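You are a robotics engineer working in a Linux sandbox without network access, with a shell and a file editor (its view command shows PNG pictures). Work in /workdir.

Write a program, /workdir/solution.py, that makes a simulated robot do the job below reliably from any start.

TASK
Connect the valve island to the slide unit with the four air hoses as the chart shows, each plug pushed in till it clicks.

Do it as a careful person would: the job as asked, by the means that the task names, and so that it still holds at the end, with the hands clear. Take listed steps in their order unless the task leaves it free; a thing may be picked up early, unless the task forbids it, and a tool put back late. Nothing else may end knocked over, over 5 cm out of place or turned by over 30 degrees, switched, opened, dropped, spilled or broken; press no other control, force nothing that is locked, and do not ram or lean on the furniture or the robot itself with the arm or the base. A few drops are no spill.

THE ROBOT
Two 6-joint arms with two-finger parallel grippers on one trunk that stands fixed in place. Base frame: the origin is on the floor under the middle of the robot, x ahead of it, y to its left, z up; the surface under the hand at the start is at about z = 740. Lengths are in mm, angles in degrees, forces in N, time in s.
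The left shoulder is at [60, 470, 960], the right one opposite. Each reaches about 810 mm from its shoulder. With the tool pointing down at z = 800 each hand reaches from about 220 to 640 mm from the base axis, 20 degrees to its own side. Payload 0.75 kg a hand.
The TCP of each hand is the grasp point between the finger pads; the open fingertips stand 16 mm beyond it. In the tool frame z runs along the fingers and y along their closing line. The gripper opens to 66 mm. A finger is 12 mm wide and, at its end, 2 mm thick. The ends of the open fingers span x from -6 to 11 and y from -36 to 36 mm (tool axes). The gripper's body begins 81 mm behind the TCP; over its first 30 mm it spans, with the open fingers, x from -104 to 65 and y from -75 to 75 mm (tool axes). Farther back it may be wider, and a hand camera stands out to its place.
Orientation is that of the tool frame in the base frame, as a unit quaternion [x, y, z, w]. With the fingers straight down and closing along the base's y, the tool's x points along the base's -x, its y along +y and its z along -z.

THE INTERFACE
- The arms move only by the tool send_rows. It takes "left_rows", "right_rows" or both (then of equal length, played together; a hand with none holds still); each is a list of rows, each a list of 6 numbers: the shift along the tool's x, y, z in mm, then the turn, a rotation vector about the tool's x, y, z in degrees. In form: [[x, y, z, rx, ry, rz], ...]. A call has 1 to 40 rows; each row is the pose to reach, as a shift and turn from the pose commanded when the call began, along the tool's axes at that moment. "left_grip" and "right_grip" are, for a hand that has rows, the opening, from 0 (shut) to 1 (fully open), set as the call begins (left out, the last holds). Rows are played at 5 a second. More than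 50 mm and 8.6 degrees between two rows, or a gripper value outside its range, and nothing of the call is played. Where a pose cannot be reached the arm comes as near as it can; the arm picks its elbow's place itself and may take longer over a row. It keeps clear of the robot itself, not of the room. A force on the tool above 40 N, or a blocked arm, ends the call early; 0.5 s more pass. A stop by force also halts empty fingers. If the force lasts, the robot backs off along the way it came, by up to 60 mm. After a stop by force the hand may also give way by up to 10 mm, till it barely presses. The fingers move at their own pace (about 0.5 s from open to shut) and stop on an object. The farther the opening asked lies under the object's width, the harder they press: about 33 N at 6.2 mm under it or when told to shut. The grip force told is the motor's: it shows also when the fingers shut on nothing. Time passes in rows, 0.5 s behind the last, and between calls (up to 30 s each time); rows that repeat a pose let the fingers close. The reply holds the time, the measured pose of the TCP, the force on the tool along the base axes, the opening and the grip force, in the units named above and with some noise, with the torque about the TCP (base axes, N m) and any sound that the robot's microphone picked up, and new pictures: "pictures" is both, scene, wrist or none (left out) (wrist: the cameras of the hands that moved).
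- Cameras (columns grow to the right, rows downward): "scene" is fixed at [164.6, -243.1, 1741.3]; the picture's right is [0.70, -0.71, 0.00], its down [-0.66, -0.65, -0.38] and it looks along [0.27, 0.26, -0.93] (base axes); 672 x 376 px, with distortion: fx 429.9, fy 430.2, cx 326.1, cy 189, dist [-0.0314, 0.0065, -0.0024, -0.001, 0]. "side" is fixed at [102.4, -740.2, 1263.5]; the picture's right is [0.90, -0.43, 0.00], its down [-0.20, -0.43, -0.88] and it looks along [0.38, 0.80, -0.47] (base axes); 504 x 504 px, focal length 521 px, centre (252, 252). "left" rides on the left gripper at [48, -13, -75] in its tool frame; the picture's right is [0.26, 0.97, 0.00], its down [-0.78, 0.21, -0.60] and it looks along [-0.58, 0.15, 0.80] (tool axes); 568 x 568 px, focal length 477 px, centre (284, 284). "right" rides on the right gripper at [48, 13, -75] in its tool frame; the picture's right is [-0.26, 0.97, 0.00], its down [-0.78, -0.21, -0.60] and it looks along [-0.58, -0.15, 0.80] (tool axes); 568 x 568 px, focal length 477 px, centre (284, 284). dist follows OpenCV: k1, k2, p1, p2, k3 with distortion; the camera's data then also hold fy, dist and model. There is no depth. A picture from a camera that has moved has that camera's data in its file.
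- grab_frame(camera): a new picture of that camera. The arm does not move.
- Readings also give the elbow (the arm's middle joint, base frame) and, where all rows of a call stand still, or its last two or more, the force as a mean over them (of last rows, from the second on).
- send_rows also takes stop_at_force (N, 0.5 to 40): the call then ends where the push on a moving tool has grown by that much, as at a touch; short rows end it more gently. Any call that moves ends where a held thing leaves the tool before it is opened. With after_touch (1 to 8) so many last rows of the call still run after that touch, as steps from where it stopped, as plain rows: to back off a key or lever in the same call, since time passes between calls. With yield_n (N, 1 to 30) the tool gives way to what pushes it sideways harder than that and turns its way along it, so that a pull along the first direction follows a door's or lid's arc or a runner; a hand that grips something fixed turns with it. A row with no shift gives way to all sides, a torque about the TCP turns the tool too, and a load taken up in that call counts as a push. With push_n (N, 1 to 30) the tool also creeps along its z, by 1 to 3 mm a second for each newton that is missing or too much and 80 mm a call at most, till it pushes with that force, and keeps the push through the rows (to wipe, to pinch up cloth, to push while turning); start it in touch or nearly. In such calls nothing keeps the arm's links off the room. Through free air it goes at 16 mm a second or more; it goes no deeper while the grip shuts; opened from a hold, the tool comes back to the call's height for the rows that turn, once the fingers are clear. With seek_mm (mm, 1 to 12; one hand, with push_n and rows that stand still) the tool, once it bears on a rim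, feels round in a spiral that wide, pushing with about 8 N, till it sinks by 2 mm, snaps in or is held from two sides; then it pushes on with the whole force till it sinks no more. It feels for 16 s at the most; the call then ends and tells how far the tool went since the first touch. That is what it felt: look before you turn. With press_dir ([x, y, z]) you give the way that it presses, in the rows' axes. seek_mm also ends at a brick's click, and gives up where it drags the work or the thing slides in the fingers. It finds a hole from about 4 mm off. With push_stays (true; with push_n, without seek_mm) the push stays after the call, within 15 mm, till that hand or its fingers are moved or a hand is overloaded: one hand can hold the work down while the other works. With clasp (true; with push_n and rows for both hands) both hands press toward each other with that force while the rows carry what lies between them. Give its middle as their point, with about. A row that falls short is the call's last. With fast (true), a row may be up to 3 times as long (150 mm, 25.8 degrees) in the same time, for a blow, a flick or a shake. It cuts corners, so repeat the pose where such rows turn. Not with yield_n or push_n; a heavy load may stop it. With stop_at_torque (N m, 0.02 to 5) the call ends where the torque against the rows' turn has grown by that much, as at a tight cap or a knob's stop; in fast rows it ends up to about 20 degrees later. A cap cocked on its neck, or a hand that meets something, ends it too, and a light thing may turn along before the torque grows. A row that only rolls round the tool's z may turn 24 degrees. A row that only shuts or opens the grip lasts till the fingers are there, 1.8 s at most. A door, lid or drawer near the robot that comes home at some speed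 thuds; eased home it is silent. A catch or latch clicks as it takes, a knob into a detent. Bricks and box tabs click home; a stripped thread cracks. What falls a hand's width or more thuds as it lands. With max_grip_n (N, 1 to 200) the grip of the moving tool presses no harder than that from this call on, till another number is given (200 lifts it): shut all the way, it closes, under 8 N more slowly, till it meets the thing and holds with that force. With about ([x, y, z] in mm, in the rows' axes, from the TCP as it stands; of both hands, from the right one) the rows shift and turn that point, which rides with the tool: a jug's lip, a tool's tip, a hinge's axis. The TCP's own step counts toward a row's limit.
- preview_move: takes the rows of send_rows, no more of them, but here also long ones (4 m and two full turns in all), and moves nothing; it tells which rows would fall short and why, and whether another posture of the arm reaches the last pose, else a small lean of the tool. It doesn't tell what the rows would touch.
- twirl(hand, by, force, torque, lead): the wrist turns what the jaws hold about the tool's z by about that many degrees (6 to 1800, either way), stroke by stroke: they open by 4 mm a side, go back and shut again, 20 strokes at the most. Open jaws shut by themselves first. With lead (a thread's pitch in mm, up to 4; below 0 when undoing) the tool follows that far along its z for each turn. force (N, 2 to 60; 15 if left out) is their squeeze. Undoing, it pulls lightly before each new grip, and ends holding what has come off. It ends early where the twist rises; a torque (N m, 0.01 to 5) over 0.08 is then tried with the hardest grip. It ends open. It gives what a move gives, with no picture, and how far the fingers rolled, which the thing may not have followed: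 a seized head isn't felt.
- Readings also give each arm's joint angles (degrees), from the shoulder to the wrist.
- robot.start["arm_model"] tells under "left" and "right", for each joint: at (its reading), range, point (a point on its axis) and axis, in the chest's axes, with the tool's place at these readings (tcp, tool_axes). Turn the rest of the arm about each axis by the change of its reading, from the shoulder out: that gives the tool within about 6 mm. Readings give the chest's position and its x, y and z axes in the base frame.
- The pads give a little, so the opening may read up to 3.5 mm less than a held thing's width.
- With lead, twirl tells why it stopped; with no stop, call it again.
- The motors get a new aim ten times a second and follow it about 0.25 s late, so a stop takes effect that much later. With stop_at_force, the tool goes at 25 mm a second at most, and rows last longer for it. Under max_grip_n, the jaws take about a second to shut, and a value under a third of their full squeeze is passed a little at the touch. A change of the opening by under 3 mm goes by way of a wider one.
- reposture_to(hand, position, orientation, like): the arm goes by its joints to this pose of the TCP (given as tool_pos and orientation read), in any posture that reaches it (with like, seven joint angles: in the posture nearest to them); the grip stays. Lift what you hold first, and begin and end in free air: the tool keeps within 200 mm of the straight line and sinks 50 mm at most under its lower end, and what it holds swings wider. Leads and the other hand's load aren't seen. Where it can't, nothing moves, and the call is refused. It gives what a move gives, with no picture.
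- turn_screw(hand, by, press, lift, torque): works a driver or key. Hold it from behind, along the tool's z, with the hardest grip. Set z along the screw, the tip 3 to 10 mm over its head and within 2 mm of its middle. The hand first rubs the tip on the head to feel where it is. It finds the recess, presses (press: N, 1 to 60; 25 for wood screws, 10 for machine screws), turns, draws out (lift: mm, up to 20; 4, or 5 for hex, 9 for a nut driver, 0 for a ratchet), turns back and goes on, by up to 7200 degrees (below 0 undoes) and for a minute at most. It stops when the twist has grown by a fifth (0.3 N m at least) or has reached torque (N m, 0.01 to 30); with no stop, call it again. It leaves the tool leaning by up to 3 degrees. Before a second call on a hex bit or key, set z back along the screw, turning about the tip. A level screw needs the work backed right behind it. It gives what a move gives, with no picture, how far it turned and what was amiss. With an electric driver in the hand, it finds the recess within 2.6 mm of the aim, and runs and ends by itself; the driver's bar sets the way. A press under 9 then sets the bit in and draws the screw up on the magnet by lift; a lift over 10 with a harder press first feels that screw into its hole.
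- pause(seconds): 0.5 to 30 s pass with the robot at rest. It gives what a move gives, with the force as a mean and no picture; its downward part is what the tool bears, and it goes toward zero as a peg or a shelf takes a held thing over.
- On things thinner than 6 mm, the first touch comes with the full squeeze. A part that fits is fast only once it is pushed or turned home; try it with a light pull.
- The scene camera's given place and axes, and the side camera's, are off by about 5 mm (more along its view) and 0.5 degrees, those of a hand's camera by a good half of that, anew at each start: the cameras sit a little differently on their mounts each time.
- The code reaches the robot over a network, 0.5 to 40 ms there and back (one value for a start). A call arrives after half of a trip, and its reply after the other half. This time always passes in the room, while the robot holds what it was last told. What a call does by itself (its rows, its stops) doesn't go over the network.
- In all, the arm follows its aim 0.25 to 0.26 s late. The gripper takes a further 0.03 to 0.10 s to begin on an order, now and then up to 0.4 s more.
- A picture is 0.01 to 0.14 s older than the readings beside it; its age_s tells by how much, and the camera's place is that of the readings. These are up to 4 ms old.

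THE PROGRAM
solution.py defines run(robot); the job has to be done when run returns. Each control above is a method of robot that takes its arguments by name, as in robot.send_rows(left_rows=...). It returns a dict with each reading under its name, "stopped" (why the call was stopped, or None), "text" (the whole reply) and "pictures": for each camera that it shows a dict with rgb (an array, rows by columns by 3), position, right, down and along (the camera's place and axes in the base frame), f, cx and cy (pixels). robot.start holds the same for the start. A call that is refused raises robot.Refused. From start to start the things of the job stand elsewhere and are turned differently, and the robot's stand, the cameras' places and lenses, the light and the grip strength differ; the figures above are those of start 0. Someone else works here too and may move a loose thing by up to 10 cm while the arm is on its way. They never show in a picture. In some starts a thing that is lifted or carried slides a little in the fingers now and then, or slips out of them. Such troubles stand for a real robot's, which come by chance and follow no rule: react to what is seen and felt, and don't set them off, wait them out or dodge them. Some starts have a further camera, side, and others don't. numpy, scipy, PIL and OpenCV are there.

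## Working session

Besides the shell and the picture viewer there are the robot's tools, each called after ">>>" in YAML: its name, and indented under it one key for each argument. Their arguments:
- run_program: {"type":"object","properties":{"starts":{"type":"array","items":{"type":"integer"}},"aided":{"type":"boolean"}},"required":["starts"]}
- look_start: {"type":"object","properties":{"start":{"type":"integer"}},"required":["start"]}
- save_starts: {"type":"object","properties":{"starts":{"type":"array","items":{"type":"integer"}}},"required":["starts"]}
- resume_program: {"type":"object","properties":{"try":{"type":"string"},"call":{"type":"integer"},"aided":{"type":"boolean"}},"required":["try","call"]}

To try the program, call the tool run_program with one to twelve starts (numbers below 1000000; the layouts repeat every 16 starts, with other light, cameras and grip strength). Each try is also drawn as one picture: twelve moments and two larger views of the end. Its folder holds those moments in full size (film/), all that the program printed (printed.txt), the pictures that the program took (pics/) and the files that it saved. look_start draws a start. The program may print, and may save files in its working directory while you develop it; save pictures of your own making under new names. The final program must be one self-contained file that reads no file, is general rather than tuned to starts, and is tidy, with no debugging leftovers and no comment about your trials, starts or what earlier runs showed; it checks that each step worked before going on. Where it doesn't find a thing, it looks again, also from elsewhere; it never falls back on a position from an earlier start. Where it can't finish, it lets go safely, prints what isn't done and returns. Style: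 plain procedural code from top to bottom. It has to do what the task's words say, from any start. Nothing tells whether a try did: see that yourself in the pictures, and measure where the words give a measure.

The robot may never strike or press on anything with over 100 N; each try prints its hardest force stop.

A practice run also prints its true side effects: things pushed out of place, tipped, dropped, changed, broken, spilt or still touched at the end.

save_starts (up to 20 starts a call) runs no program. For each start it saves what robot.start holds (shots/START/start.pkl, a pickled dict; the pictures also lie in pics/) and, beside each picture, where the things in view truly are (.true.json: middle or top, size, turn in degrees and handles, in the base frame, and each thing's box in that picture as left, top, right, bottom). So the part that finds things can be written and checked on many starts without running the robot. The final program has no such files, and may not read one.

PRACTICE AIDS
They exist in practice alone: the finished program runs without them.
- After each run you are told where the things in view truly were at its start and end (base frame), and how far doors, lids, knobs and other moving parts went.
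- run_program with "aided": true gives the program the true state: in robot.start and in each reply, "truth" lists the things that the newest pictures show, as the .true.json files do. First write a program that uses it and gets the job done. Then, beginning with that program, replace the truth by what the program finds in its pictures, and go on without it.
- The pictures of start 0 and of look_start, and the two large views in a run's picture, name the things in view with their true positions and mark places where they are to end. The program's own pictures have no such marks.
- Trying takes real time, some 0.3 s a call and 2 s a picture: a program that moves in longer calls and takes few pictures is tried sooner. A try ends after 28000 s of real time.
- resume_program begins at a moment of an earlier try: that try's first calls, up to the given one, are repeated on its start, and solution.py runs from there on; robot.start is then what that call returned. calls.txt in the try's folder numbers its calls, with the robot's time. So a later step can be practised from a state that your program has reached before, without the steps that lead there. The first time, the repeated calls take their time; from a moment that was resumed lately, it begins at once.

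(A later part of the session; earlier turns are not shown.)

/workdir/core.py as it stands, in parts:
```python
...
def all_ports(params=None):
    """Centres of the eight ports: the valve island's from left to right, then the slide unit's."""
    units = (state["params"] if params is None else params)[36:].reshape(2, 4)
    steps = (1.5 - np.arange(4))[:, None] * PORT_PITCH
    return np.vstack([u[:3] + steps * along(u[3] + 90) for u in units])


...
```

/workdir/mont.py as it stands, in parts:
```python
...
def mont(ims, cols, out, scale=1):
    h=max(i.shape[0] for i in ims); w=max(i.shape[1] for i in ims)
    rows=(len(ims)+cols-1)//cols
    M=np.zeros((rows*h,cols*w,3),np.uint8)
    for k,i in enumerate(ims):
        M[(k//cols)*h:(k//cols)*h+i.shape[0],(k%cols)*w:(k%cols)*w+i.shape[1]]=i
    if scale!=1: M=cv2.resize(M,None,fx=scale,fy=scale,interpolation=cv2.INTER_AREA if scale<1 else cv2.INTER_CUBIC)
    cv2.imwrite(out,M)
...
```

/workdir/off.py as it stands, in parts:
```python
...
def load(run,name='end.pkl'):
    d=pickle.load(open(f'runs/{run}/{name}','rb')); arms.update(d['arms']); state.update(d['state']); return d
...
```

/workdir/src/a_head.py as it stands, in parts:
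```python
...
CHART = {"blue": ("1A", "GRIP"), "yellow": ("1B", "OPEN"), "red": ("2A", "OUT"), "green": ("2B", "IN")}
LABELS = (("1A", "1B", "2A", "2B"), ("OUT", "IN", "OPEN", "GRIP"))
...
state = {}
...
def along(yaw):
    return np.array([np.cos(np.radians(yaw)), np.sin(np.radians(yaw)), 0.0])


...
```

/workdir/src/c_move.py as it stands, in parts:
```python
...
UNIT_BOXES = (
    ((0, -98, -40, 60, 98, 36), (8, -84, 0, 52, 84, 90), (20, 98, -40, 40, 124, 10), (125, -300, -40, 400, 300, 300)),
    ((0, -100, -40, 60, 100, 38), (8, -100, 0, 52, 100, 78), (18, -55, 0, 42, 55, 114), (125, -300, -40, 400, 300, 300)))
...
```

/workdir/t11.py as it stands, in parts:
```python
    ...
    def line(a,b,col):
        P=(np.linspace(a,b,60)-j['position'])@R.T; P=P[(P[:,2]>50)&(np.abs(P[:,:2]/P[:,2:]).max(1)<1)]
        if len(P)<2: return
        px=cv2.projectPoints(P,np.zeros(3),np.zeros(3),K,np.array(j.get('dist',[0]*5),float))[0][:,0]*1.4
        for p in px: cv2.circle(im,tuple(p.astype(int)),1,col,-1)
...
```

```bash
cd /workdir && cat src/d_cal.py
```

```text
# ---------------------------------------------------------------- ports and calibration

# Likely size of each arm error: joint offsets, camera shift, camera turn and joint give.
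ARM_SPREAD = [1.3, 0.5, 0.5, 2.5, 1.6, 2.2, 2.0, 2.0, 2.0, 0.3, 0.3, 0.3, 1e-3, 0.03, 0.08, 0.3, 0.3, 1e-3]


def snapshot(hand):
    """The hand camera's newest picture, white balanced, with where it was taken from."""
    reply = state["reply"]
    if hand not in (reply.get("pictures") or {}):
        reply = state["robot"].grab_frame(camera=hand)
    image = reply["pictures"][hand]["rgb"].astype(np.float32) + 4
    sample = image[::4, ::4].reshape(-1, 3)
    sample = sample[sample.max(1) < 250]
    sample = sample[sample.sum(1) >= np.percentile(sample.sum(1), 35)]
    image /= np.median(sample / sample.mean(1, keepdims=True), 0)
    return dict(hand=hand, image=image, q=arms[hand]["q"], pose=camera_pose(hand))


def to_pixels(hand, seen):
    """Picture coordinates (of pixel centres) of points given in the camera's frame."""
    return seen[..., :2] / np.maximum(seen[..., 2:], 1e-6) * arms[hand]["f"] + arms[hand]["centre"] - 0.5


def project(view, points):
    place, axes = view["pose"]
    return to_pixels(view["hand"], (points - place) @ axes)


def on_level(view, pixels, z):
    """Where the rays through pixels meet the height z, and how deep in the view that is."""
    arm, (place, axes) = arms[view["hand"]], view["pose"]
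    flat = (np.asarray(pixels, float) + 0.5 - arm["centre"]) / arm["f"]
    rays = np.concatenate([flat, np.ones(flat.shape[:-1] + (1,))], -1) @ axes.T
    depth = (z - place[2]) / np.minimum(rays[..., 2], -0.02)
    return place + rays * depth[..., None], depth


def sample(image, pixels):
    return map_coordinates(image, [pixels[..., 1], pixels[..., 0]], order=1, mode="nearest")


def find_rings(view):
    """Pixel centres and radii of whole brass rings with a dark hole."""
    log = np.log(cv2.GaussianBlur(view["image"], (0, 0), 0.8))
    warm, red = log[..., 0] - log[..., 2], log[..., 0] - log[..., 1]
    grey = view["image"][..., :2].mean(2)
    rings = []
    for level in (0.3, 0.2, 0.45, 0.12):
        mask = ((warm > level) & (red < 0.6 * warm + 0.05)).astype(np.uint8)
        for outline in cv2.findContours(mask, cv2.RETR_EXTERNAL, cv2.CHAIN_APPROX_NONE)[0]:
            m = cv2.moments(cv2.convexHull(outline))
            if not 20 < len(outline) < 400 or m["m00"] < 30:
                continue
            centre = np.array([m["m10"], m["m01"]]) / m["m00"]
            spread, axes = np.linalg.eigh(np.array([[m["mu20"], m["mu11"]], [m["mu11"], m["mu02"]]]) / m["m00"])
            radii = 2 * np.sqrt(np.abs(spread)) + 0.4
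            if radii[0] < 0.35 * radii[1] or radii[1] < 5 or any(np.linalg.norm(centre - c) < r for c, r in rings):
                continue
            centre = hole_centre(grey, warm, centre, axes * radii)
            if centre is not None:
                rings.append((centre, radii[1]))
    return rings


def hole_centre(grey, warm, centre, ellipse):
    """Middle of the dark hole inside a ring's ellipse, or None if it does not look like a port."""
    t = np.linspace(0, 2 * np.pi, 32, endpoint=False)
    spokes = np.c_[np.cos(t), np.sin(t)] @ ellipse.T
    waves = np.c_[np.ones(32), np.cos(t), np.sin(t), np.cos(2 * t), np.sin(2 * t)]
    brass, warmth = np.median(sample(grey, centre + 0.72 * spokes)), sample(warm, centre + 0.72 * spokes)
    stands_out = warmth - sample(warm, centre + 1.45 * spokes) > 0.4 * np.median(warmth)
    if (sample(grey, centre + 0.1 * spokes).mean() > 0.72 * brass or stands_out.mean() < 0.8
            or warmth.min() < 0.4 * np.median(warmth)):
        return None
    steps, each = np.linspace(0, 0.72, 37), np.arange(32)
    for _ in range(3):
        profile = sample(grey, centre + steps[:, None, None] * spokes)
        level = (profile[:6].mean() + brass) / 2
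        i = np.argmax(profile[3:] > level, 0) + 3
        inner, outer = profile[i - 1, each], profile[i, each]
        good = (outer > level) & (inner <= level)
        if good.sum() < 29:
            return None
        radius = (steps[i - 1] + 0.02 * (level - inner) / np.maximum(outer - inner, 1e-3))[good]
        shape = np.linalg.lstsq(waves[good], radius, rcond=None)[0]
        centre = centre + ellipse @ shape[1:3]
    is_round = np.std(waves[good] @ shape - radius) < 0.025 and np.hypot(*shape[3:]) < 0.09
    return centre if is_round and 0.27 < shape[0] < 0.58 else None


def all_ports(params=None):
    """Centres of the eight ports: the valve island's from left to right, then the slide unit's."""
    units = (state["params"] if params is None else params)[36:].reshape(2, 4)
    steps = (1.5 - np.arange(4))[:, None] * PORT_PITCH
    return np.vstack([u[:3] + steps * along(u[3] + 90) for u in units])


def port_yaw(port):
    return state["params"][39 + 4 * (port // 4)]


def bench_z():
    return state["params"][38] - PORT_HEIGHT if state["units"][0] else BENCH_GUESS


def rows_of_four(view, rings):
    """Each run of four evenly spaced rings in the view: their places and pixels from left to right."""
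    pixels = np.array([centre for centre, _ in rings]).reshape(-1, 2)
    places = on_level(view, pixels, BENCH_GUESS + PORT_HEIGHT)[0]
    rows = []
    for first in places:
        for last in places:
            if first[1] > last[1] and 0.8 < np.linalg.norm(last - first) / (3 * PORT_PITCH) < 1.2:
                gaps = np.linalg.norm(np.linspace(first, last, 4)[:, None] - places, axis=2)
                if gaps.min(1).max() < 6:
                    rows.append((places[gaps.argmin(1)], pixels[gaps.argmin(1)]))
    return rows


def add_view(view, ports, pixels):
    """Keeps ring sightings for the calibration, weighted for the small unknown error of each posture."""
    place, axes = view["pose"]
    seen = (all_ports()[ports] - place) @ axes
    nudged = [seen + 0.25 * e for e in np.eye(3)] + [seen @ turn(0.05 * e) for e in np.eye(3)]
    shared = np.array([(to_pixels(view["hand"], s) - to_pixels(view["hand"], seen)).ravel() for s in nudged])
    noise = shared.T @ shared + 0.25 ** 2 * np.eye(2 * len(ports))
    state["views"].append(dict(hand=view["hand"], q=view["q"], ports=list(ports), pixels=np.array(pixels),
                               whiten=np.linalg.inv(np.linalg.cholesky(noise))))


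def ring_misses(params):
    ports, misses = all_ports(params), []
    for hand in HANDS:
        views = [v for v in state["views"] if v["hand"] == hand]
        if views:
            for v, place, axes in zip(views, *camera_pose(hand, np.array([v["q"] for v in views]), params)):
                misses.append(v["whiten"] @ (to_pixels(hand, (ports[v["ports"]] - place) @ axes) - v["pixels"]).ravel())
    return np.concatenate(misses)


def calibrate(rounds=3):
    """Fits both arms' errors and both units' places to all ring sightings."""
    params = state["params"]
    spread = np.array(ARM_SPREAD * 2 + [1e3, 1e3, 4.0, 1e2] * 2)
    prior = np.zeros(44)
    prior[36:] = params[36:]
    prior[[38, 42]] = BENCH_GUESS + PORT_HEIGHT
    level = np.zeros(44)
    level[[38, 42]] = 10, -10
    for i in range(rounds):
        miss = ring_misses(params)
        J = np.array([(ring_misses(params + 1e-3 * e) - miss) / 1e-3 for e in np.eye(44)]).T
        weight = 1 / (1 + (miss / 3) ** 2) if i > 0 else np.ones(len(miss))
        normal = J.T @ (weight[:, None] * J) + np.diag(spread ** -2.0) + np.outer(level, level)
        slope = J.T @ (weight * miss) + (params - prior) / spread ** 2 + level * (level @ params)
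        params = params - np.linalg.solve(normal, slope)
    state["params"] = params


def use_rings(view):
    """Adds the view's ports to the calibration and returns them. Till the arm is studied, only whole rows count."""
    rings, matches = find_rings(view), {}
    if arms[view["hand"]]["studied"]:
        expected, (place, axes) = project(view, all_ports()), view["pose"]
        scale = arms[view["hand"]]["f"] / np.maximum((all_ports() - place) @ axes[:, 2], 1)
        for centre, radius in rings:
            off = np.linalg.norm(expected - centre, axis=1) / scale
            port = int(off.argmin())
            if off[port] < 8 and 0.7 < radius / scale[port] / RING_RADIUS < 1.4 and port not in state["plugged"]:
                matches[port] = centre
    else:
        for places, pixels in rows_of_four(view, rings):
            gaps = np.linalg.norm(all_ports().reshape(2, 4, 3).mean(1) - places.mean(0), axis=1)
            if gaps.min() < 100:
                matches.update(zip(4 * gaps.argmin() + np.arange(4), pixels))
    if matches:
        add_view(view, list(matches), list(matches.values()))
        calibrate()
        view["pose"] = camera_pose(view["hand"], view["q"])
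    return list(matches)


def aim_at(hand, target, distance, R):
    """Tool position from which the camera sees the target just clear of the fingertips."""
    place, axes = camera_mount(hand)
    return target - R @ (place + distance * axes @ unit(np.array([0.0, -0.27, 1.0])))


def fit_to_look(hand, p, R):
    return height_of(p, R, FULL_OPENING) > 55 and clearance(p, R, FULL_OPENING) > 25 and ease_of(hand, p, R) > 0.3


def look_at(hand, target, distance, attitudes):
    """A view of the target in the first of the attitudes (yaw, tilt, roll) that the arm can take, or None."""
    for yaw, tilt, roll in attitudes:
        R = attitude(yaw, tilt, roll)
        p = aim_at(hand, target, distance, R)
        if fit_to_look(hand, p, R):
            park(other(hand))
            if travel(hand, p, R, opening=FULL_OPENING, picture=True):
                return snapshot(hand)
    return None


def find_unit(hand):
    """Looks along the back of the bench for the unit on this hand's side."""
    index = HANDS.index(hand)
    middle = all_ports()[:4].mean(0)[1] - 135 if index else -115
    for yaw, tilt in ((-20, 22), (-40, 30), (0, 30)):
        for x, y in ((520, 130), (520, 30), (520, 230), (520, -60), (600, 100), (440, 100), (520, 330)):
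            target = np.array([x, middle + SIDE[hand] * y, BENCH_GUESS + PORT_HEIGHT])
            view = look_at(hand, target, 380, [(SIDE[hand] * yaw, tilt, 0)])
            rows = rows_of_four(view, find_rings(view)) if view else []
            rows = [row for row in rows if index == 0 or row[0][:, 1].mean() < middle]
            if rows:
                places, pixels = max(rows, key=lambda row: SIDE[hand] * row[0][0, 1])
                state["params"][36 + 4 * index:40 + 4 * index] = np.r_[places.mean(0), heading(places[0] - places[3]) - 90]
                state["units"][index] = True
                add_view(view, 4 * index + np.arange(4), pixels)
                calibrate()
                return True
    return False


def sight_of_ports(hand, p, R, ports):
    """Whether the camera would see all these ports whole and not too aslant, with the tool at the pose."""
    place, axes = camera_mount(hand)
    rays = all_ports()[ports] - (p + R @ place)
    in_tool = rays @ R
    pixels = to_pixels(hand, in_tool @ axes)
    between_fingers = np.abs(place[1] + in_tool[:, 1] * (16 - place[2]) / in_tool[:, 2]) < 27
    past_fingers = place[0] + in_tool[:, 0] * (16 - place[2]) / in_tool[:, 2] > 14
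    return bool((np.abs(pixels - arms[hand]["centre"]) < arms[hand]["centre"] - 30).all()
                and (between_fingers | past_fingers).all() and (unit(rays) @ along(port_yaw(ports[0])) > 0.45).all())


def study_unit(hand, index, count):
    """Views a unit's ports from postures as unlike as can be, which calibrates the arm and places the unit."""
    ports, chance, poses = 4 * index + np.arange(4), np.random.default_rng(index), []
    target = all_ports()[ports].mean(0)
    for distance, yaw, tilt, roll, shift in chance.uniform([190, -65, -5, -40, -50], [480, 40, 50, 35, 50], (2000, 5)):
        R = attitude(SIDE[hand] * yaw, tilt, SIDE[hand] * roll)
        p = aim_at(hand, target + shift * R[:, 1], distance, R)
        if len(poses) < 80 and p[0] < target[0] - 70 and sight_of_ports(hand, p, R, ports) and fit_to_look(hand, p, R):
            q = joints_for(hand, p, R)
            if abs(q[3]) < 65 and abs(q[5]) < 130:
                poses.append((q, distance, p, R))
    tried, good = [view["q"] for view in state["views"] if view["hand"] == hand], 0
    park(other(hand))
    for _ in range(2 * count + 2 if poses else 0):
        q, _, p, R = max(poses, key=lambda pose: np.linalg.norm(
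            (np.array(tried) - pose[0]) * [1.5, 1, 1, 1, 1, 0.7], axis=1).min() / pose[1])
        tried.append(q)
        if travel(hand, p, R, opening=FULL_OPENING, picture=True) and use_rings(snapshot(hand)):
            good += 1
        if good == count:
            break
    return good


def survey_units():
    """Finds both units and calibrates both arms on their ports."""
    for hand in HANDS:
        anchor(hand)
    park("right")
    if not (find_unit("left") and study_unit("left", 0, 7) >= 3 and find_unit("right") and study_unit("right", 1, 7) >= 3):
        return False
    study_unit("right", 0, 2)
    study_unit("left", 1, 2)
    for hand in HANDS:
        arms[hand]["studied"] = True
    return True
```

```bash
cd /workdir && cat src/e_plug.py src/f_scan.py dev.py build.sh off.py
```

```text
# ---------------------------------------------------------------- plugs

# A plug is a coloured hexagon with a brass stem in front and a brass ferrule behind. Its frame has
# its origin in the hexagon's middle, x toward the stem and z across two flats.
HEX_HALF, HEX_FLAT, HEX_CORNER = 13.0, 6.5, 7.5
STEM_RADIUS, STEM_TIP = 3.0, 25.0
HUES = {"red": (357, 16), "yellow": (55, 13), "green": (155, 22), "blue": (203, 21)}
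# How uncertain the pose of a lying plug is beforehand: shifts along and turns about its axes.
ON_BENCH = (5.0, 5.0, 0.7, 4.0, 2.0, 12.0)


def colour_masks(image):
    hue, saturation, value = cv2.split(cv2.cvtColor(cv2.GaussianBlur(image, (0, 0), 0.8), cv2.COLOR_RGB2HSV))
    vivid = (saturation > 0.27) & (saturation * value > 14)
    masks = {name: vivid & (np.abs((hue - middle + 180) % 360 - 180) < width) for name, (middle, width) in HUES.items()}
    masks["brass"] = (np.abs(hue - 38) < 16) & (saturation > 0.17) & (saturation * value > 6)
    return masks


def bench_map(view, centre, half):
    """The view's colour masks as seen from above at the plugs' height, 1 mm to a cell, and the first cell's place."""
    corner = np.r_[centre[:2] - half, bench_z() + HEX_FLAT]
    cells = np.stack(np.meshgrid(np.arange(2 * half + 1), np.arange(2 * half + 1), [0], indexing="ij"), -1)[:, :, 0]
    pixels = project(view, corner + cells).astype(np.float32)
    masks = colour_masks(view["image"])
    masks["seen"] = np.ones(view["image"].shape[:2], bool)
    return {name: cv2.remap(mask.astype(np.float32), pixels, None, cv2.INTER_LINEAR) for name, mask in masks.items()}, corner


def strip(cells, middle, direction, lengthwise, across):
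    """The cells of a map in a rectangle along a direction."""
    u, v = np.meshgrid(np.arange(*lengthwise), np.arange(*across), indexing="ij")
    points = middle + u[..., None] * direction + v[..., None] * [-direction[1], direction[0]]
    return sample(cells, points[..., ::-1])


def find_plugs(view, reach=330):
    """Colour, rough place and heading of each whole plug that lies on the bench in the view."""
    maps, corner = bench_map(view, on_level(view, arms[view["hand"]]["centre"] - [0, 130], bench_z())[0], reach)
    plugs = []
    for colour in HUES:
        solid = cv2.morphologyEx((maps[colour] > 0.5).astype(np.uint8), cv2.MORPH_CLOSE, np.ones((3, 3), np.uint8))
        solid = cv2.morphologyEx(solid, cv2.MORPH_OPEN, cv2.getStructuringElement(cv2.MORPH_ELLIPSE, (11, 11)))
        count, labels = cv2.connectedComponents(solid)
        for label in range(1, count):
            cells = np.argwhere(labels == label)
            middle = cells.mean(0)
            spread, axes = np.linalg.eigh(np.cov(cells.T))
            width, length = np.sqrt(12 * spread)
            if not (10 < width < 23 and 20 < length < 46 and length > 1.25 * width):
                continue
            if strip(maps["seen"], middle, axes[:, 1], (-30, 31), (-9, 10)).min() < 0.5:
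                continue
            ends = []
            for direction in (axes[:, 1], -axes[:, 1]):
                hose = strip(maps[colour], middle, -direction, (31, 48), (-12, 13)).sum(1).clip(0, 4).mean() / 4
                brass = strip(np.maximum(maps["brass"], maps[colour]), middle, -direction, (17, 23), (-6, 7)).mean()
                ends.append((hose + brass, direction))
            direction, place = max(ends, key=lambda end: end[0])[1], corner + np.r_[middle, 0]
            if strip(maps["brass"], middle, direction, (-28, 29), (-6, 7)).sum() > 25 and not behind_port(view, place):
                place, axes, quality = fit_plug(view, colour, place, facing(heading(direction)), ON_BENCH)
                if quality > 0.5:
                    plugs.append(dict(colour=colour, place=place, axes=axes, quality=quality))
    return plugs


def behind_port(view, place):
    """Whether a plug in a port stands on the line of sight to this place."""
    sight = unit(place - view["pose"][0])
    return any(np.linalg.norm(np.cross(all_ports()[port] - HEX_HALF * along(port_yaw(port)) - place, sight)) < 11
               for port in state["plugged"])


def outline(eye):
    """Points on the hexagon's outline as seen from eye, and the way their edges run, all in the plug's frame."""
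    angles = np.radians(60 * np.arange(7))
    rim = HEX_CORNER * np.c_[np.zeros(7), np.cos(angles), np.sin(angles)]
    shown = unit(rim[:-1] + rim[1:]) @ eye > HEX_FLAT
    end, edges = np.array([HEX_HALF, 0.0, 0.0]), []
    for i in range(6):
        if shown[i] != shown[i - 1]:
            edges.append((rim[i] - end, rim[i] + end, 12))
        edges += [(rim[i] + way * end, rim[i + 1] + way * end, 4) for way in (1, -1) if shown[i] != (way * eye[0] > HEX_HALF)]
    points = np.vstack([a + (np.arange(n)[:, None] + 0.8) / (n + 0.6) * (b - a) for a, b, n in edges])
    runs = np.vstack([np.tile(unit(b - a), (n, 1)) for a, b, n in edges])
    sight = points[:, None] + unit(eye - points)[:, None] * np.arange(1, 30)[:, None]
    radius = np.where(sight[..., 0] > 0, 3.8, np.interp(sight[..., 0], [-23, -18], [3.8, 6.3]))
    hidden = (np.abs(sight[..., 0]) > HEX_HALF) & (np.linalg.norm(sight[..., 1:], axis=2) < radius)
    return points[~hidden.any(1)], runs[~hidden.any(1)]


def tint(image, colour):
    """How much of the colour each pixel has, apart from its grey."""
    hue = np.radians(HUES[colour][0] + (20 if colour == "yellow" else 0))
    return image @ np.cos(hue - np.radians([0, 120, 240])).astype(np.float32)


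def edge_offsets(tinted, pixels, normals, reach):
    """How far along each normal the colour ends, and how much of it there is to end."""
    steps = np.arange(-reach - 3, reach + 3.01, 0.5)
    profile = sample(tinted, pixels[:, None] + steps[:, None] * normals[:, None])
    inside, outside = profile[:, :-12], profile[:, 12:]
    drop = (profile[:, 4:-8] - profile[:, 8:-4]) * (outside < 0.6 * inside)
    best, each = drop.argmax(1), np.arange(len(pixels))
    window = profile[each[:, None], best[:, None] + np.arange(13)]
    high, low = window[:, :3].mean(1), window[:, -3:].mean(1)
    filled = ((window - low[:, None]) / np.maximum(high - low, 1e-3)[:, None]).clip(0, 1).mean(1)
    return steps[best + 6] + 6.5 * (filled - 0.5), (high - low) * (drop[each, best] > 0)


def fit_plug(view, colour, place, axes, spread, reaches=(10, 6, 4, 2.5, 2, 2)):
    """Fits the plug's pose to its outline, from a guess that is uncertain by spread (shifts and turns in its frame).

    Returns the pose and the share of the outline that was found where it should be.
    """
    tinted, eye = tint(cv2.GaussianBlur(view["image"], (0, 0), 0.7), colour), view["pose"][0]
    change = np.zeros(6)

    def pixels_at(points, change):
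        return project(view, place + (change[:3] + points @ turn(change[3:]).T) @ axes.T)

    for reach in reaches:
        points, runs = outline(turn(change[3:]).T @ ((eye - place) @ axes - change[:3]))
        pixels = pixels_at(points, change)
        normals = unit(pixels_at(points + runs, change) - pixels)[:, ::-1] * [1, -1]
        normals *= np.sign(((pixels - pixels.mean(0)) * normals).sum(1))[:, None]
        offsets, strength = edge_offsets(tinted, pixels, normals, reach)
        usable = (strength > max(0.25 * np.percentile(strength, 75), 6)) & (np.abs(pixels - 283.5) < 281).all(1)
        J = np.array([((pixels_at(points, change + 0.01 * e) - pixels) * normals).sum(1) / 0.01 for e in np.eye(6)]).T
        step = np.zeros(6)
        for scale in (reach, reach / 2, reach / 3, reach / 3):
            weight = usable / (1 + ((offsets - J @ step) / scale) ** 2) ** 2 / max(1.0, reach / 2) ** 2
            step = np.linalg.solve(J.T @ (weight[:, None] * J) + np.diag(np.array(spread) ** -2.0),
                                   J.T @ (weight * offsets) - change / np.square(spread))
        change += step
    found = usable & (np.abs(offsets - J @ step) < 1.2)
    view["debug"] = (pixels, normals, offsets, usable, found)
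    return place + axes @ change[:3], axes @ turn(change[3:]), found.mean()


# ---------------------------------------------------------------- finding the loose plugs

def note_plugs(view):
    """Keeps the plugs that a view shows, in place of the nearest earlier sightings, and returns them."""
    found = find_plugs(view)
    for plug in found:
        same = [p for p in state["plugs"] if p["colour"] == plug["colour"] and not any(p is new for new in found)]
        nearest = min(same, key=lambda p: np.linalg.norm(p["place"] - plug["place"]), default=None)
        if nearest and np.linalg.norm(nearest["place"] - plug["place"]) < 200:
            forget(nearest)
        state["plugs"].append(plug)
    return found


def forget(plug):
    state["plugs"] = [p for p in state["plugs"] if p is not plug]


def loose(colour):
    return [plug for plug in state["plugs"] if plug["colour"] == colour]


def look_down(target, distance, yaw=0.0):
    """A view from above by whichever arm can take it, the nearer one first."""
    for hand in sorted(HANDS, key=lambda hand: -SIDE[hand] * target[1]):
        attitudes = [(yaw - SIDE[hand] * swing, tilt, -SIDE[hand] * roll)
                     for tilt, swing, roll in ((-15, 0, 0), (-5, 0, 0), (-5, 20, 10), (5, 30, 10), (15, 45, 10))]
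        view = look_at(hand, target, distance, attitudes)
        if view:
            return view
    return None


def scan_bench():
    middle = all_ports().mean(0)
    for y in middle[1] + np.array([400, 280, 160, 0, -140, -260, -380]):
        view = look_down(np.array([middle[0] - 170, y, bench_z()]), 400)
        if view:
            note_plugs(view)

# ======== development harness
import pickle as _pk, time as _time, os as _os
np.set_printoptions(suppress=True,linewidth=220,precision=2)
_F=open('out.txt','w'); _os.makedirs('snap',exist_ok=True)
_N={'call':0,'snap':0}; _MOVES=[]
def P(*a):
    print('[%d %.0fs]'%(_N['call'],state.get('reply',{}).get('t',0)),*[round(float(x),2) if isinstance(x,(float,np.floating)) else x for x in a],file=_F,flush=True)
class _Rob:
    def __init__(s,r): s.r=r; s.start=r.start; s.Refused=r.Refused
    def __getattr__(s,n):
        def f(**k):
            out=getattr(s.r,n)(**k); _N['call']+=1
            if out.get('stopped'): P('STOPPED',out['stopped'])
            odd=[l for l in out['text'].split('\n') if not any(l.startswith(p) for p in ('t:','left_','right_','chest','stops so far','left joints allow','right joints allow','truth'))]
            if odd: P('TEXT',odd)
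            if out.get('truth'): _N['truth']=out['truth']
            return out
        return f
_snapshot=snapshot
def snapshot(hand):
    v=_snapshot(hand); _N['snap']+=1; v['name']='%04d_%s'%(_N['call'],hand[0])
    cv2.imwrite('snap/%s.png'%v['name'],np.clip(v['image']-4,0,255).astype(np.uint8)[...,::-1])
    _pk.dump(dict(hand=hand,q=v['q'],pose=v['pose'],params=state['params'].copy(),truth=_N.get('truth'),width=state['reply'][hand+'_width'],plugged=dict(state['plugged'])),open('snap/%s.pkl'%v['name'],'wb'))
    return v
_learn=learn_friction
def learn_friction(hand,start,goal,side):
    _MOVES.append((hand,start,goal,side.copy(),arms[hand]['q'],arms[hand]['sent'],gravity_load(hand,goal),np.linalg.norm(true_pose(hand,goal)[0]-true_pose(hand)[0]),np.r_[state['reply'][hand+'_contact_force'],state['reply'][hand+'_wrist_torque']]))
    _learn(hand,start,goal,side)
def _dump():
    _pk.dump(dict(arms=arms,state={k:v for k,v in state.items() if k not in ('robot','reply')},moves=_MOVES),open('end.pkl','wb'))
def _wrap(fn):
    def run(robot):
        try: fn(_Rob(robot))
        finally: _dump()
    return run
def truth_plugs(colour):
    return [np.array(t['centre']) for t in _N['truth'] if t['name']==colour+' plug']
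def checkpoint(name):
    P('CHECKPOINT',name,_N['call'])
    _pk.dump(dict(arms=arms,state={k:v for k,v in state.items() if k not in ('robot','reply')},call=_N['call']),open('cp_%s.pkl'%name,'wb'))
def restore(robot,path):
    d=_pk.load(open(path,'rb')); arms.update(d['arms']); state.update(d['state']); state['robot']=robot; _N['call']=d['call']; take_reply(robot.start)
    if 'truth' in robot.start: _N['truth']=robot.start['truth']
def report():
    P(state['params'][:18]);P(state['params'][18:36]);P(state['params'][36:]);P([(v['hand'][0],len(v['ports'])) for v in state['views']],np.std(ring_misses(state['params'])))
def rd(h):
    r=state['reply']; return 'p',true_pose(h)[0],'F',np.array(r[h+'_contact_force']),'T',np.array(r[h+'_wrist_torque']),'w',r[h+'_width'],'g',r[h+'_grip_force']
#!/bin/bash
cd /workdir; cat src/*.py > core.py
if [ "$1" = final ]; then cp core.py solution.py; else cat core.py dev.py $1 > solution.py; fi
python3 -m py_compile solution.py
import pickle,numpy as np,cv2,glob,os
from core import *
import core
from mont import mont
np.set_printoptions(suppress=True,linewidth=200,precision=2)
def load(run,name='end.pkl'):
    d=pickle.load(open(f'runs/{run}/{name}','rb')); arms.update(d['arms']); state.update(d['state']); return d
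def view(path):
    path=path.rsplit('.',1)[0]
    v=pickle.load(open(path+'.pkl','rb')); v['image']=cv2.imread(path+'.png')[...,::-1].astype(np.float32)+4; return v
def img(v,s=1,gain=1):
    im=np.clip((v['image']-4)*gain,0,255).astype(np.uint8)[...,::-1].copy()
    return cv2.resize(im,None,fx=s,fy=s,interpolation=cv2.INTER_CUBIC) if s!=1 else im
def draw_plug(v,place,axes,s=4,half=90,gain=1.2,text=''):
    c=project(v,place).astype(int); x0,y0=np.clip(c-half,0,568-2*half)
    im=cv2.resize(img(v,1,gain)[y0:y0+2*half,x0:x0+2*half],None,fx=s,fy=s,interpolation=cv2.INTER_CUBIC)
    f=lambda p:tuple(np.round((p-[x0,y0]+0.5)*s).astype(int))
    if 'debug' in v:
        for p,n,o,u,g in zip(*v['debug']):
            cv2.circle(im,f(p),1,(255,255,255),-1)
            if u: cv2.circle(im,f(p+o*n),2,(255,0,255) if g else (0,0,255),1)
    t=np.linspace(0,6.3,30)
    for x,r in ((STEM_TIP,2.4),(STEM_TIP-1,3)):
        for p in project(v,place+np.c_[np.full(30,x),r*np.cos(t),r*np.sin(t)]@axes.T): cv2.circle(im,f(p),1,(255,255,0),-1)
    cv2.putText(im,text,(3,16),0,0.55,(0,255,255),1)
    return im
def eul(R): return Rotation.from_matrix(R).as_euler('ZYX',degrees=True)
```

```bash
cd /workdir && cat exp8.py && cat exp7.py | head -80 && ls runs && cat mont.py t16.py
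```

```text
def _exp(robot):
    set_up(robot)
    P(survey_units()); report(); checkpoint('survey')
    scan_bench()
    for p in state['plugs']:
        t=min(truth_plugs(p['colour']) or [np.zeros(3)],key=lambda t:np.linalg.norm(t-p['place']))
        P(p['colour'],p['place'],heading(p['axes'][:,0]),p['quality'],'err',p['place']+1.5*p['axes'][:,0]-t)
    checkpoint('plugs')
run=_wrap(_exp)
def _exp(robot):
    restore(robot,'/workdir/runs/009_start0/cp_front.pkl')
    h='right'; tilt=20
    port=all_ports()[5]; R=attitude(port_yaw(5),tilt); a=along(port_yaw(5))
    base=port-25*a-12*R[:,2]
    for s in (-4,-2,0,2,4,6,8,10,12,14,16,18,20):
        move(h,base+s*a,R,speed=20)
    q=arms[h]['q'].copy(); c0=q+lead(h,q,0)
    def go(c,tag):
        s=arms[h]['sent']
        play(h,[s+(c-s)*k/4 for k in (1,2,3,4,4,4,4)])
        r=state['reply']; J=jacobian(h,arms[h]['q']); tau=np.degrees(J[:3]).T@r[h+'_contact_force']/1000+J[3:].T@r[h+'_wrist_torque']
        P(tag,'lag',arms[h]['sent']-arms[h]['q']+SAG*gravity_load(h,q),'tau',tau,true_pose(h)[0]-base,*rd(h)[2:6])
    go(c0,'rest')
    for j,d in ((0,-1),(0,-2),(0,-4),(0,0),(0,1),(0,0),(3,2),(3,-2),(4,-2),(4,1),(5,4),(5,-4),(0,0)):
        c=c0.copy(); c[j]+=d; go(c,(j,d))
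    C=np.array([1.33,0.216,0.252,1.0,0.43,5.5])
    for F in (5,10,15,20,10,0):
        J=jacobian(h,q); go(c0+C*(np.degrees(J[:3]).T@a*F/1000),F)
    snapshot(h)
    grip(h,26,True); snapshot(h); P(*rd(h))
    p,R=true_pose(h); move(h,p-50*R[:,2],R,speed=50,picture=True); snapshot(h)
    park(h)
run=_wrap(_exp)
002_start0
005_start0
005_start18
005_start20
006_start0
007_start0
007_start20
008_start0
008_start20
009_start0
010_start0
011_start0
012_start0
013_start0
014_start32
014_start33
014_start34
014_start35
014_start36
014_start37
014_start38
014_start39
015_start40
015_start41
015_start42
015_start43
015_start44
015_start45
015_start46
015_start47
import cv2, numpy as np, sys
def mont(ims, cols, out, scale=1):
    h=max(i.shape[0] for i in ims); w=max(i.shape[1] for i in ims)
    rows=(len(ims)+cols-1)//cols
    M=np.zeros((rows*h,cols*w,3),np.uint8)
    for k,i in enumerate(ims):
        M[(k//cols)*h:(k//cols)*h+i.shape[0],(k%cols)*w:(k%cols)*w+i.shape[1]]=i
    if scale!=1: M=cv2.resize(M,None,fx=scale,fy=scale,interpolation=cv2.INTER_AREA if scale<1 else cv2.INTER_CUBIC)
    cv2.imwrite(out,M)
if __name__=='__main__':
    out=sys.argv[1]; cols=int(sys.argv[2]); scale=float(sys.argv[3])
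    ims=[]
    for f in sys.argv[4:]:
        i=cv2.imread(f); cv2.putText(i,f[-28:],(3,14),cv2.FONT_HERSHEY_SIMPLEX,0.45,(0,255,255),1); ims.append(i)
    mont(ims,cols,out,scale)
from off import *
import json
for s in range(32,48):
    run=glob.glob(f'runs/01[45]_start{s}')[0][5:]; d=load(run)
    T=[t for t in json.load(open(f'shots/{s}/pics/000_scene.true.json'))['things'] if 'plug' in t['name']]
    E=[]
    for t in T:
        c=[p for p in state['plugs'] if p['colour']==t['name'].split()[0] and np.linalg.norm(p['place']-t['centre'])<40]
        if c: E.append(c[0]['place']+1.5*c[0]['axes'][:,0]-t['centre']); 
        else: print('   missing',t['name'],t['centre'])
    E=np.array(E)
    print(s%16,state['params'][36:],len(state['views']),np.std(ring_misses(state['params'])).round(2),len(state['plugs']),'err',E.mean(0),E.std(0),'q',min(p['quality'] for p in state['plugs']).round(2),[round(heading(p['axes'][:,0])) for p in state['plugs']])
```

View /workdir/start0/pics/000_side.png

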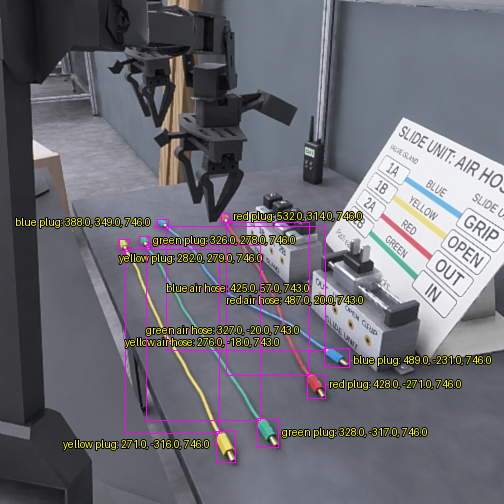

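View /workdir/start0/pics/000_scene.png

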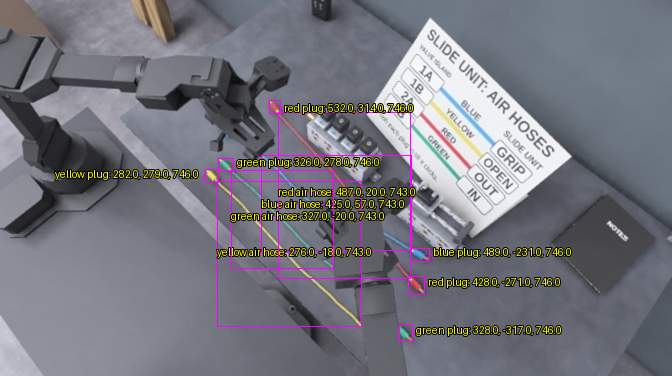

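```bash
cd /workdir && ls runs/009_start0/snap runs/010_start0/snap runs/013_start0/snap; cat exp5.py exp6.py; cat runs/009_start0/out.txt | cut -c1-250 | tail -30; python3 - <<'E'
import json,numpy as np
for s in range(32,48):
    T=json.load(open(f'shots/{s}/pics/000_scene.true.json'))['things']
    if s==32: print(T)
    print(s%16,[(t['name'].split()[0][:3],[round(x) for x in t['centre']]) for t in T if 'plug' in t['name']])
E
```

```text
runs/009_start0/snap:
0039_r.pkl
0039_r.png
0040_r.pkl
0040_r.png
0041_r.pkl
0041_r.png
0050_r.pkl
0050_r.png
0052_r.pkl
0052_r.png
0054_r.pkl
0054_r.png
0055_r.pkl
0055_r.png
0056_r.pkl
0056_r.png
0057_r.pkl
0057_r.png

runs/010_start0/snap:
0059_r.pkl
0059_r.png
0061_r.pkl
0061_r.png
0063_r.pkl
0063_r.png
0066_r.pkl
0066_r.png
0071_r.pkl
0071_r.png
0077_r.pkl
0077_r.png

runs/013_start0/snap:
0091_r.pkl
0091_r.png
0092_r.pkl
0092_r.png
0093_r.pkl
0093_r.png
def _exp(robot):
    restore(robot,'/workdir/runs/008_start0/cp_plugs.pkl')
    anchor('left');anchor('right')
    out=[]
    T=np.array([330,-110,900.])
    move('right',T,attitude(0,0),opening=14)
    R=attitude(-90,50); p=aim_at('left',T+[0,0,60],300,R); P(p,ease_of('left',p,R))
    for yaw in (0,90,-90):
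        move('right',T,attitude(yaw,0),opening=14)
        v=look_at('left',T+[0,0,60],300,R)
        out.append((v,true_pose('right')))
    park('right')
    ports=all_ports()
    for h,i in (('left',0),('right',1)):
        for yaw,dist in ((70,300),(90,300)):
            c=ports[4*i:4*i+4].mean(0)+[30,0,40]
            for tl in (35,25,15,5):
                R=attitude(-SIDE[h]*yaw,tl); p=aim_at(h,c,dist+80,R)
                if ease_of(h,p,R)>0 and clear_of_units(p,R):
                    out.append((look_at(h,c,dist+80,R),None)); break
        park(h)
    _pk.dump(out,open('out.pkl','wb'))
run=_wrap(_exp)
def _exp(robot):
    restore(robot,'/workdir/runs/009_start0/cp_front.pkl')
    h='right'; tilt=20
    a=along(port_yaw(5)); R=attitude(port_yaw(5),tilt)
    hA=R.T@plug_frame(port_yaw(5)); hp=np.array([2.7,0.1,12.3])
    def inhand():
        v=snapshot(h); tp,tR=true_pose(h)
        p,A,q=fit_plug(v,'green',tp+tR@hp,tR@hA,[3,1,1,3,3,2]); tip=tR.T@(p+STEM_TIP*A[:,0]-tp)
        P(v['name'],'tip',tip,turn_between(hA,tR.T@A),q); return v,tip
    move(h,all_ports()[5]-50*a-12*R[:,2],R,picture=True,speed=30)
    v,tip=inhand(); port=all_ports()[5]
    for c,r in find_rings(v):
        eye=v['pose'][0]; ray=on_level(v,c,port[2])[0]-eye; hit=eye+ray*((port-eye)@a)/(ray@a); P('ring',hit-port,r)
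        if np.linalg.norm(hit-port)<5: port=hit
    trim=arms[h]['trim'].copy()
    for dy,dz,yw,pt in ((0,0,0,0),(1,0,0,0),(2,0,0,0),(3,0,0,0),(-1,0,0,0),(-2,0,0,0),(-3,0,0,0),(0,1,0,0),(0,2,0,0),(0,3,0,0),(0,-1,0,0),(0,-2,0,0),(0,-3,0,0),(0,0,5,0),(0,0,0,5),(0,0,10,0),(0,0,0,10)):
        R=attitude(port_yaw(5)+yw,tilt+pt)
        base=port+[0,dy,dz]-R@tip
        move(h,base-12*a,R,speed=30)
        o=[]
        for s in (-5,-2,1,4,7):
            if s>0: tr=arms[h]['trim'].copy()
            move(h,base+s*a,R,speed=20,picture=s==7); tp,tR=true_pose(h); o.append(tp+tR@tip-port)
            if s>0: arms[h]['trim']=tr
        P((dy,dz,yw,pt),*o,*rd(h)[2:4]); inhand()
    move(h,base-12*a,R,speed=30)
run=_wrap(_exp)
[39 165s] 0039_r [{'colour': 'green', 'place': array([ 322.46, -319.01,  746.7 ]), 'yaw': np.float64(-90.0)}]
[40 168s] 0040_r [{'colour': 'green', 'place': array([ 323.15, -319.84,  746.7 ]), 'yaw': np.float64(-91.260381246185)}]
[41 170s] p [ 322.7  -316.04  782.51] F [-0.8 -1.6  0.4] T [ 0.08 -0.02 -0.02] w 30.2 g 0.0
[42 172s] 8 [-0.85 -0.36  8.17] p [ 322.39 -316.1   766.14] F [0.5 0.4 1.1] T [-0.06  0.03 -0.06] w 30.2 g 0.0
[43 174s] 4 [-0.59 -0.36  3.68] p [ 322.65 -316.1   761.66] F [-0.3 -0.6  1.3] T [-0.03  0.06  0.01] w 30.2 g 0.0
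[44 176s] 2 [-0.1  -0.05  2.03] p [ 323.14 -315.79  760.01] F [-1.3  0.4 -0.4] T [-0.06  0.03 -0.01] w 30.2 g 0.0
[45 178s] 0 [-0.44 -0.   -0.53] p [ 322.8  -315.74  757.44] F [-0.8 -1.1  2.8] T [-0.03  0.06  0.01] w 30.2 g 0.2
[46 179s] -1 [-0.24  0.1  -0.59] p [ 323.   -315.63  757.39] F [-2.1 -0.5  7. ] T [-0.02  0.22 -0.02] w 30.4 g 1.0
[47 181s] -2 [-0.12  0.04 -0.67] p [ 323.12 -315.69  757.31] F [-4.  -1.  15.3] T [-0.06  0.36 -0.08] w 30.5 g 2.0
[48 183s] -3 [-0.03  0.06 -0.72] p [ 323.21 -315.68  757.26] F [-5.4 -3.4 17. ] T [ 0.07  0.36 -0.05] w 30.5 g 2.4
[49 184s] -4 [ 0.06  0.13 -0.68] p [ 323.3  -315.61  757.3 ] F [-5.7 -4.1 20.6] T [0.08 0.4  0.  ] w 30.6 g 2.2
[50 184s] TEXT ['taken']
[51 186s] [-0.6  -0.31  0.19] p [ 322.64 -316.04  758.17] F [ 1.7  1.  -2. ] T [ 0.05 -0.06  0.  ] w 30.0 g 0.0
[52 188s] p [ 322.37 -316.02  758.25] F [ 2.7  1.2 -0.3] T [-0.07  0.03 -0.04] w 13.3 g 33.6
[53 189s] p [ 322.29 -316.09  758.25] F [ 1.5  1.7 -0.1] T [-0.07  0.04 -0.02] w 13.3 g 32.7
[54 192s] p [ 322.76 -315.9   837.57] F [ 0.  -1.  -1.4] T [ 0.01 -0.09  0.  ] w 13.3 g 32.4
[55 197s] p [ 440.51 -165.96  827.42] F [-2.  -1.9  0.6] T [-0.03  0.01 -0.04] w 13.2 g 33.3
[56 199s] p [ 470.07 -165.34  789.03] F [-1.3 -1.1  0.3] T [-0.09  0.01  0.01] w 13.2 g 32.4
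[57 202s] p [ 488.08 -167.24  787.99] F [-2.8 -1.4  0.3] T [ 0.04 -0.12  0.  ] w 13.2 g 33.1
[57 202s] CHECKPOINT front 57
[{'name': 'blue air hose', 'centre': [426.0, 57.0, 743.0], 'corners': [[484.0, -209.0, 746.0], [392.0, 327.0, 746.0], [392.0, 327.0, 746.0], [484.0, -209.0, 746.0]], 'top_z': 746.0, 'box': [239, 221, 446, 236]}, {'name': 'blue plug', 'centre': [389.0, 349.0, 746.0], 'size': [13.0, 15.0, 47.0], 'yaw': -172.0, 'tilt': 90, 'foot_top_z': [740.0, 753.0], 'box': [446, 231, 464, 236]}, {'name': 'blue plug', 'centre': [489.0, -231.0, 746.0], 'size': [13.0, 15.0, 47.0], 'yaw': -153.0, 'tilt': 90, 'foot_top_z': [740.0, 753.0], 'box': [222, 233, 240, 239]}, {'name': 'yellow air hose', 'centre': [276.0, -18.0, 743.0], 'corners': [[271.0, -293.0, 746.0], [282.0, 257.0, 746.0], [282.0, 257.0, 746.0], [271.0, -293.0, 746.0]], 'top_z': 746.0, 'box': [227, 155, 424, 190]}, {'name': 'yellow plug', 'centre': [282.0, 279.0, 746.0], 'size': [13.0, 15.0, 47.0], 'yaw': 175.0, 'tilt': 90, 'foot_top_z': [740.0, 753.0], 'box': [423, 187, 441, 194]}, {'name': 'yellow plug', 'centre': [271.0, -316.0, 746.0], 'size': [13.0, 15.0, 47.0], 'yaw': 175.0, 'tilt': 90, 'foot_top_z': [740.0, 753.0], 'box': [209, 150, 227, 157]}, {'name': 'red air hose', 'centre': [487.0, 20.0, 743.0], 'corners': [[528.0, 292.0, 746.0], [528.0, 292.0, 746.0], [431.0, -249.0, 746.0], [431.0, -249.0, 746.0]], 'top_z': 746.0, 'box': [229, 213, 427, 284]}, {'name': 'red plug', 'centre': [533.0, 314.0, 746.0], 'size': [13.0, 15.0, 47.0], 'yaw': 166.0, 'tilt': 90, 'foot_top_z': [740.0, 753.0], 'box': [426, 282, 445, 291]}, {'name': 'red plug', 'centre': [428.0, -271.0, 746.0], 'size': [13.0, 15.0, 47.0], 'yaw': 171.0, 'tilt': 90, 'foot_top_z': [740.0, 753.0], 'box': [213, 208, 230, 216]}, {'name': 'green air hose',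 'centre': [327.0, -20.0, 743.0], 'corners': [[328.0, -295.0, 746.0], [326.0, 255.0, 746.0], [326.0, 255.0, 746.0], [328.0, -295.0, 746.0]], 'top_z': 746.0, 'box': [221, 173, 421, 205]}, {'name': 'green plug', 'centre': [326.0, 277.0, 746.0], 'size': [13.0, 15.0, 47.0], 'yaw': 176.0, 'tilt': 90, 'foot_top_z': [740.0, 753.0], 'box': [420, 203, 438, 210]}, {'name': 'green plug', 'centre': [328.0, -317.0, 746.0], 'size': [13.0, 15.0, 47.0], 'yaw': 177.0, 'tilt': 90, 'foot_top_z': [740.0, 753.0], 'box': [204, 170, 221, 176]}]
0 [('blu', [389, 349, 746]), ('blu', [489, -231, 746]), ('yel', [282, 279, 746]), ('yel', [271, -316, 746]), ('red', [533, 314, 746]), ('red', [428, -271, 746]), ('gre', [326, 277, 746]), ('gre', [328, -317, 746])]
1 [('blu', [399, 308, 746]), ('blu', [478, -275, 746]), ('yel', [269, 181, 746]), ('yel', [294, -413, 746]), ('red', [316, 287, 746]), ('red', [407, -301, 746]), ('gre', [457, 132, 746]), ('gre', [358, -454, 746])]
2 [('blu', [486, 217, 746]), ('blu', [373, -367, 746]), ('yel', [317, 206, 746]), ('yel', [264, -387, 746]), ('red', [501, 66, 746]), ('red', [372, -511, 746]), ('gre', [387, 79, 746]), ('gre', [308, -511, 746])]
3 [('blu', [434, 225, 746]), ('blu', [460, -367, 747]), ('yel', [277, 115, 746]), ('yel', [361, -474, 746]), ('red', [432, 107, 746]), ('red', [476, -483, 746]), ('gre', [279, 244, 746]), ('gre', [392, -340, 746])]
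4 [('blu', [483, 215, 746]), ('blu', [549, -376, 746]), ('yel', [320, 270, 746]), ('yel', [354, -324, 746]), ('red', [509, 113, 747]), ('red', [582, -476, 746]), ('gre', [546, 245, 746]), ('gre', [452, -336, 746])]
5 [('blu', [459, 223, 746]), ('blu', [378, -361, 747]), ('yel', [344, 266, 746]), ('yel', [276, -325, 746]), ('red', [438, 140, 747]), ('red', [375, -443, 746]), ('gre', [390, 159, 746]), ('gre', [310, -431, 746])]
6 [('blu', [405, 194, 746]), ('blu', [402, -400, 746]), ('yel', [273, 30, 747]), ('yel', [415, -545, 746]), ('red', [389, 79, 746]), ('red', [360, -510, 746]), ('gre', [338, 255, 746]), ('gre', [261, -334, 746])]
7 [('blu', [393, 268, 746]), ('blu', [352, -325, 746]), ('yel', [325, 202, 746]), ('yel', [321, -393, 746]), ('red', [471, 85, 746]), ('red', [602, -496, 746]), ('gre', [351, 137, 747]), ('gre', [386, -453, 746])]
8 [('blu', [332, 314, 746]), ('blu', [447, -267, 746]), ('yel', [229, 160, 746]), ('yel', [281, -432, 746]), ('red', [432, 233, 746]), ('red', [369, -356, 746]), ('gre', [234, 301, 746]), ('gre', [301, -290, 746])]
9 [('blu', [346, 14, 746]), ('blu', [362, -581, 746]), ('yel', [250, -17, 746]), ('yel', [318, -608, 746]), ('red', [326, 165, 746]), ('red', [343, -429, 746]), ('gre', [362, 145, 746]), ('gre', [406, -448, 746])]
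10 [('blu', [358, 142, 746]), ('blu', [508, -434, 746]), ('yel', [418, 213, 746]), ('yel', [348, -375, 746]), ('red', [383, 67, 747]), ('red', [465, -522, 746]), ('gre', [294, 105, 746]), ('gre', [306, -489, 746])]
11 [('blu', [506, 108, 746]), ('blu', [536, -485, 746]), ('yel', [419, 213, 746]), ('yel', [321, -373, 746]), ('red', [475, 265, 746]), ('red', [550, -322, 746]), ('gre', [452, 57, 746]), ('gre', [430, -537, 746])]
12 [('blu', [483, 182, 746]), ('blu', [361, -398, 746]), ('yel', [277, 190, 746]), ('yel', [268, -405, 746]), ('red', [459, 250, 746]), ('red', [469, -344, 746]), ('gre', [504, 93, 746]), ('gre', [393, -486, 746])]
13 [('blu', [359, 74, 746]), ('blu', [415, -518, 746]), ('yel', [317, 234, 746]), ('yel', [243, -336, 746]), ('red', [476, 218, 746]), ('red', [482, -377, 746]), ('gre', [414, 212, 746]), ('gre', [439, -382, 746])]
14 [('blu', [331, 199, 746]), ('blu', [308, -392, 746]), ('yel', [219, 214, 746]), ('yel', [243, -380, 746]), ('red', [313, 275, 746]), ('red', [352, -313, 746]), ('gre', [364, 290, 746]), ('gre', [276, -290, 746])]
15 [('blu', [421, 340, 746]), ('blu', [441, -255, 746]), ('yel', [327, 353, 746]), ('yel', [309, -241, 746]), ('red', [444, 215, 746]), ('red', [461, -379, 746]), ('gre', [315, 229, 747]), ('gre', [327, -366, 746])]
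```

```bash
cd /workdir && python3 mont.py v/m.png 3 0.8 runs/009_start0/snap/0040_r.png runs/009_start0/snap/0041_r.png runs/009_start0/snap/0052_r.png runs/009_start0/snap/0055_r.png runs/009_start0/snap/0056_r.png runs/009_start0/snap/0057_r.png
cat > t17.py <<'E'
from off import *
import json
ims=[]
for s in range(32,48):
    run=glob.glob(f'runs/01[45]_start{s}')[0][5:]; d=load(run)
    T=json.load(open(f'shots/{s}/pics/000_scene.true.json'))['things']
    im=np.full((240,520,3),255,np.uint8)
    f=lambda p:(int((400-p[1])*0.5),int((660-p[0])*0.5))
    C=dict(blue=(255,100,0),yellow=(0,190,220),red=(0,0,255),green=(0,160,0))
    for i,u in enumerate(state['params'][36:].reshape(2,4)):
        b=UNIT_BOXES[i][0]
        cv2.rectangle(im,f(u[:2]+[b[0],b[1]]),f(u[:2]+[b[3],b[4]]),(0,0,0),1)
    for c,(a,b) in CHART.items():
        cv2.circle(im,f(all_ports()[LABELS[0].index(a)]),3,C[c],-1);cv2.circle(im,f(all_ports()[4+LABELS[1].index(b)]),3,C[c],-1)
    cv2.line(im,f((200,400)),f((200,-700)),(128,128,128),1)
    for t in T:
        c=t['name'].split()[0]
        if 'plug' in t['name']:
            a=along(t['yaw']+90)[:2]; p=np.array(t['centre'][:2])
            cv2.line(im,f(p-23*a),f(p+23*a),C[c],5)
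        elif 'hose' in t['name']:
            P=[np.array(x['centre']) for x in T if x['name']==c+' plug']
            if len(P)==2: cv2.polylines(im,[np.array([f(P[0]),f(t['centre']),f(P[1])])],False,C[c],1)
    cv2.putText(im,str(s%16),(3,16),0,0.6,(0,0,0),1); ims.append(im)
mont(ims,3,'v/lay.png')
E
python3 t17.py
```

```text
(no output)
```

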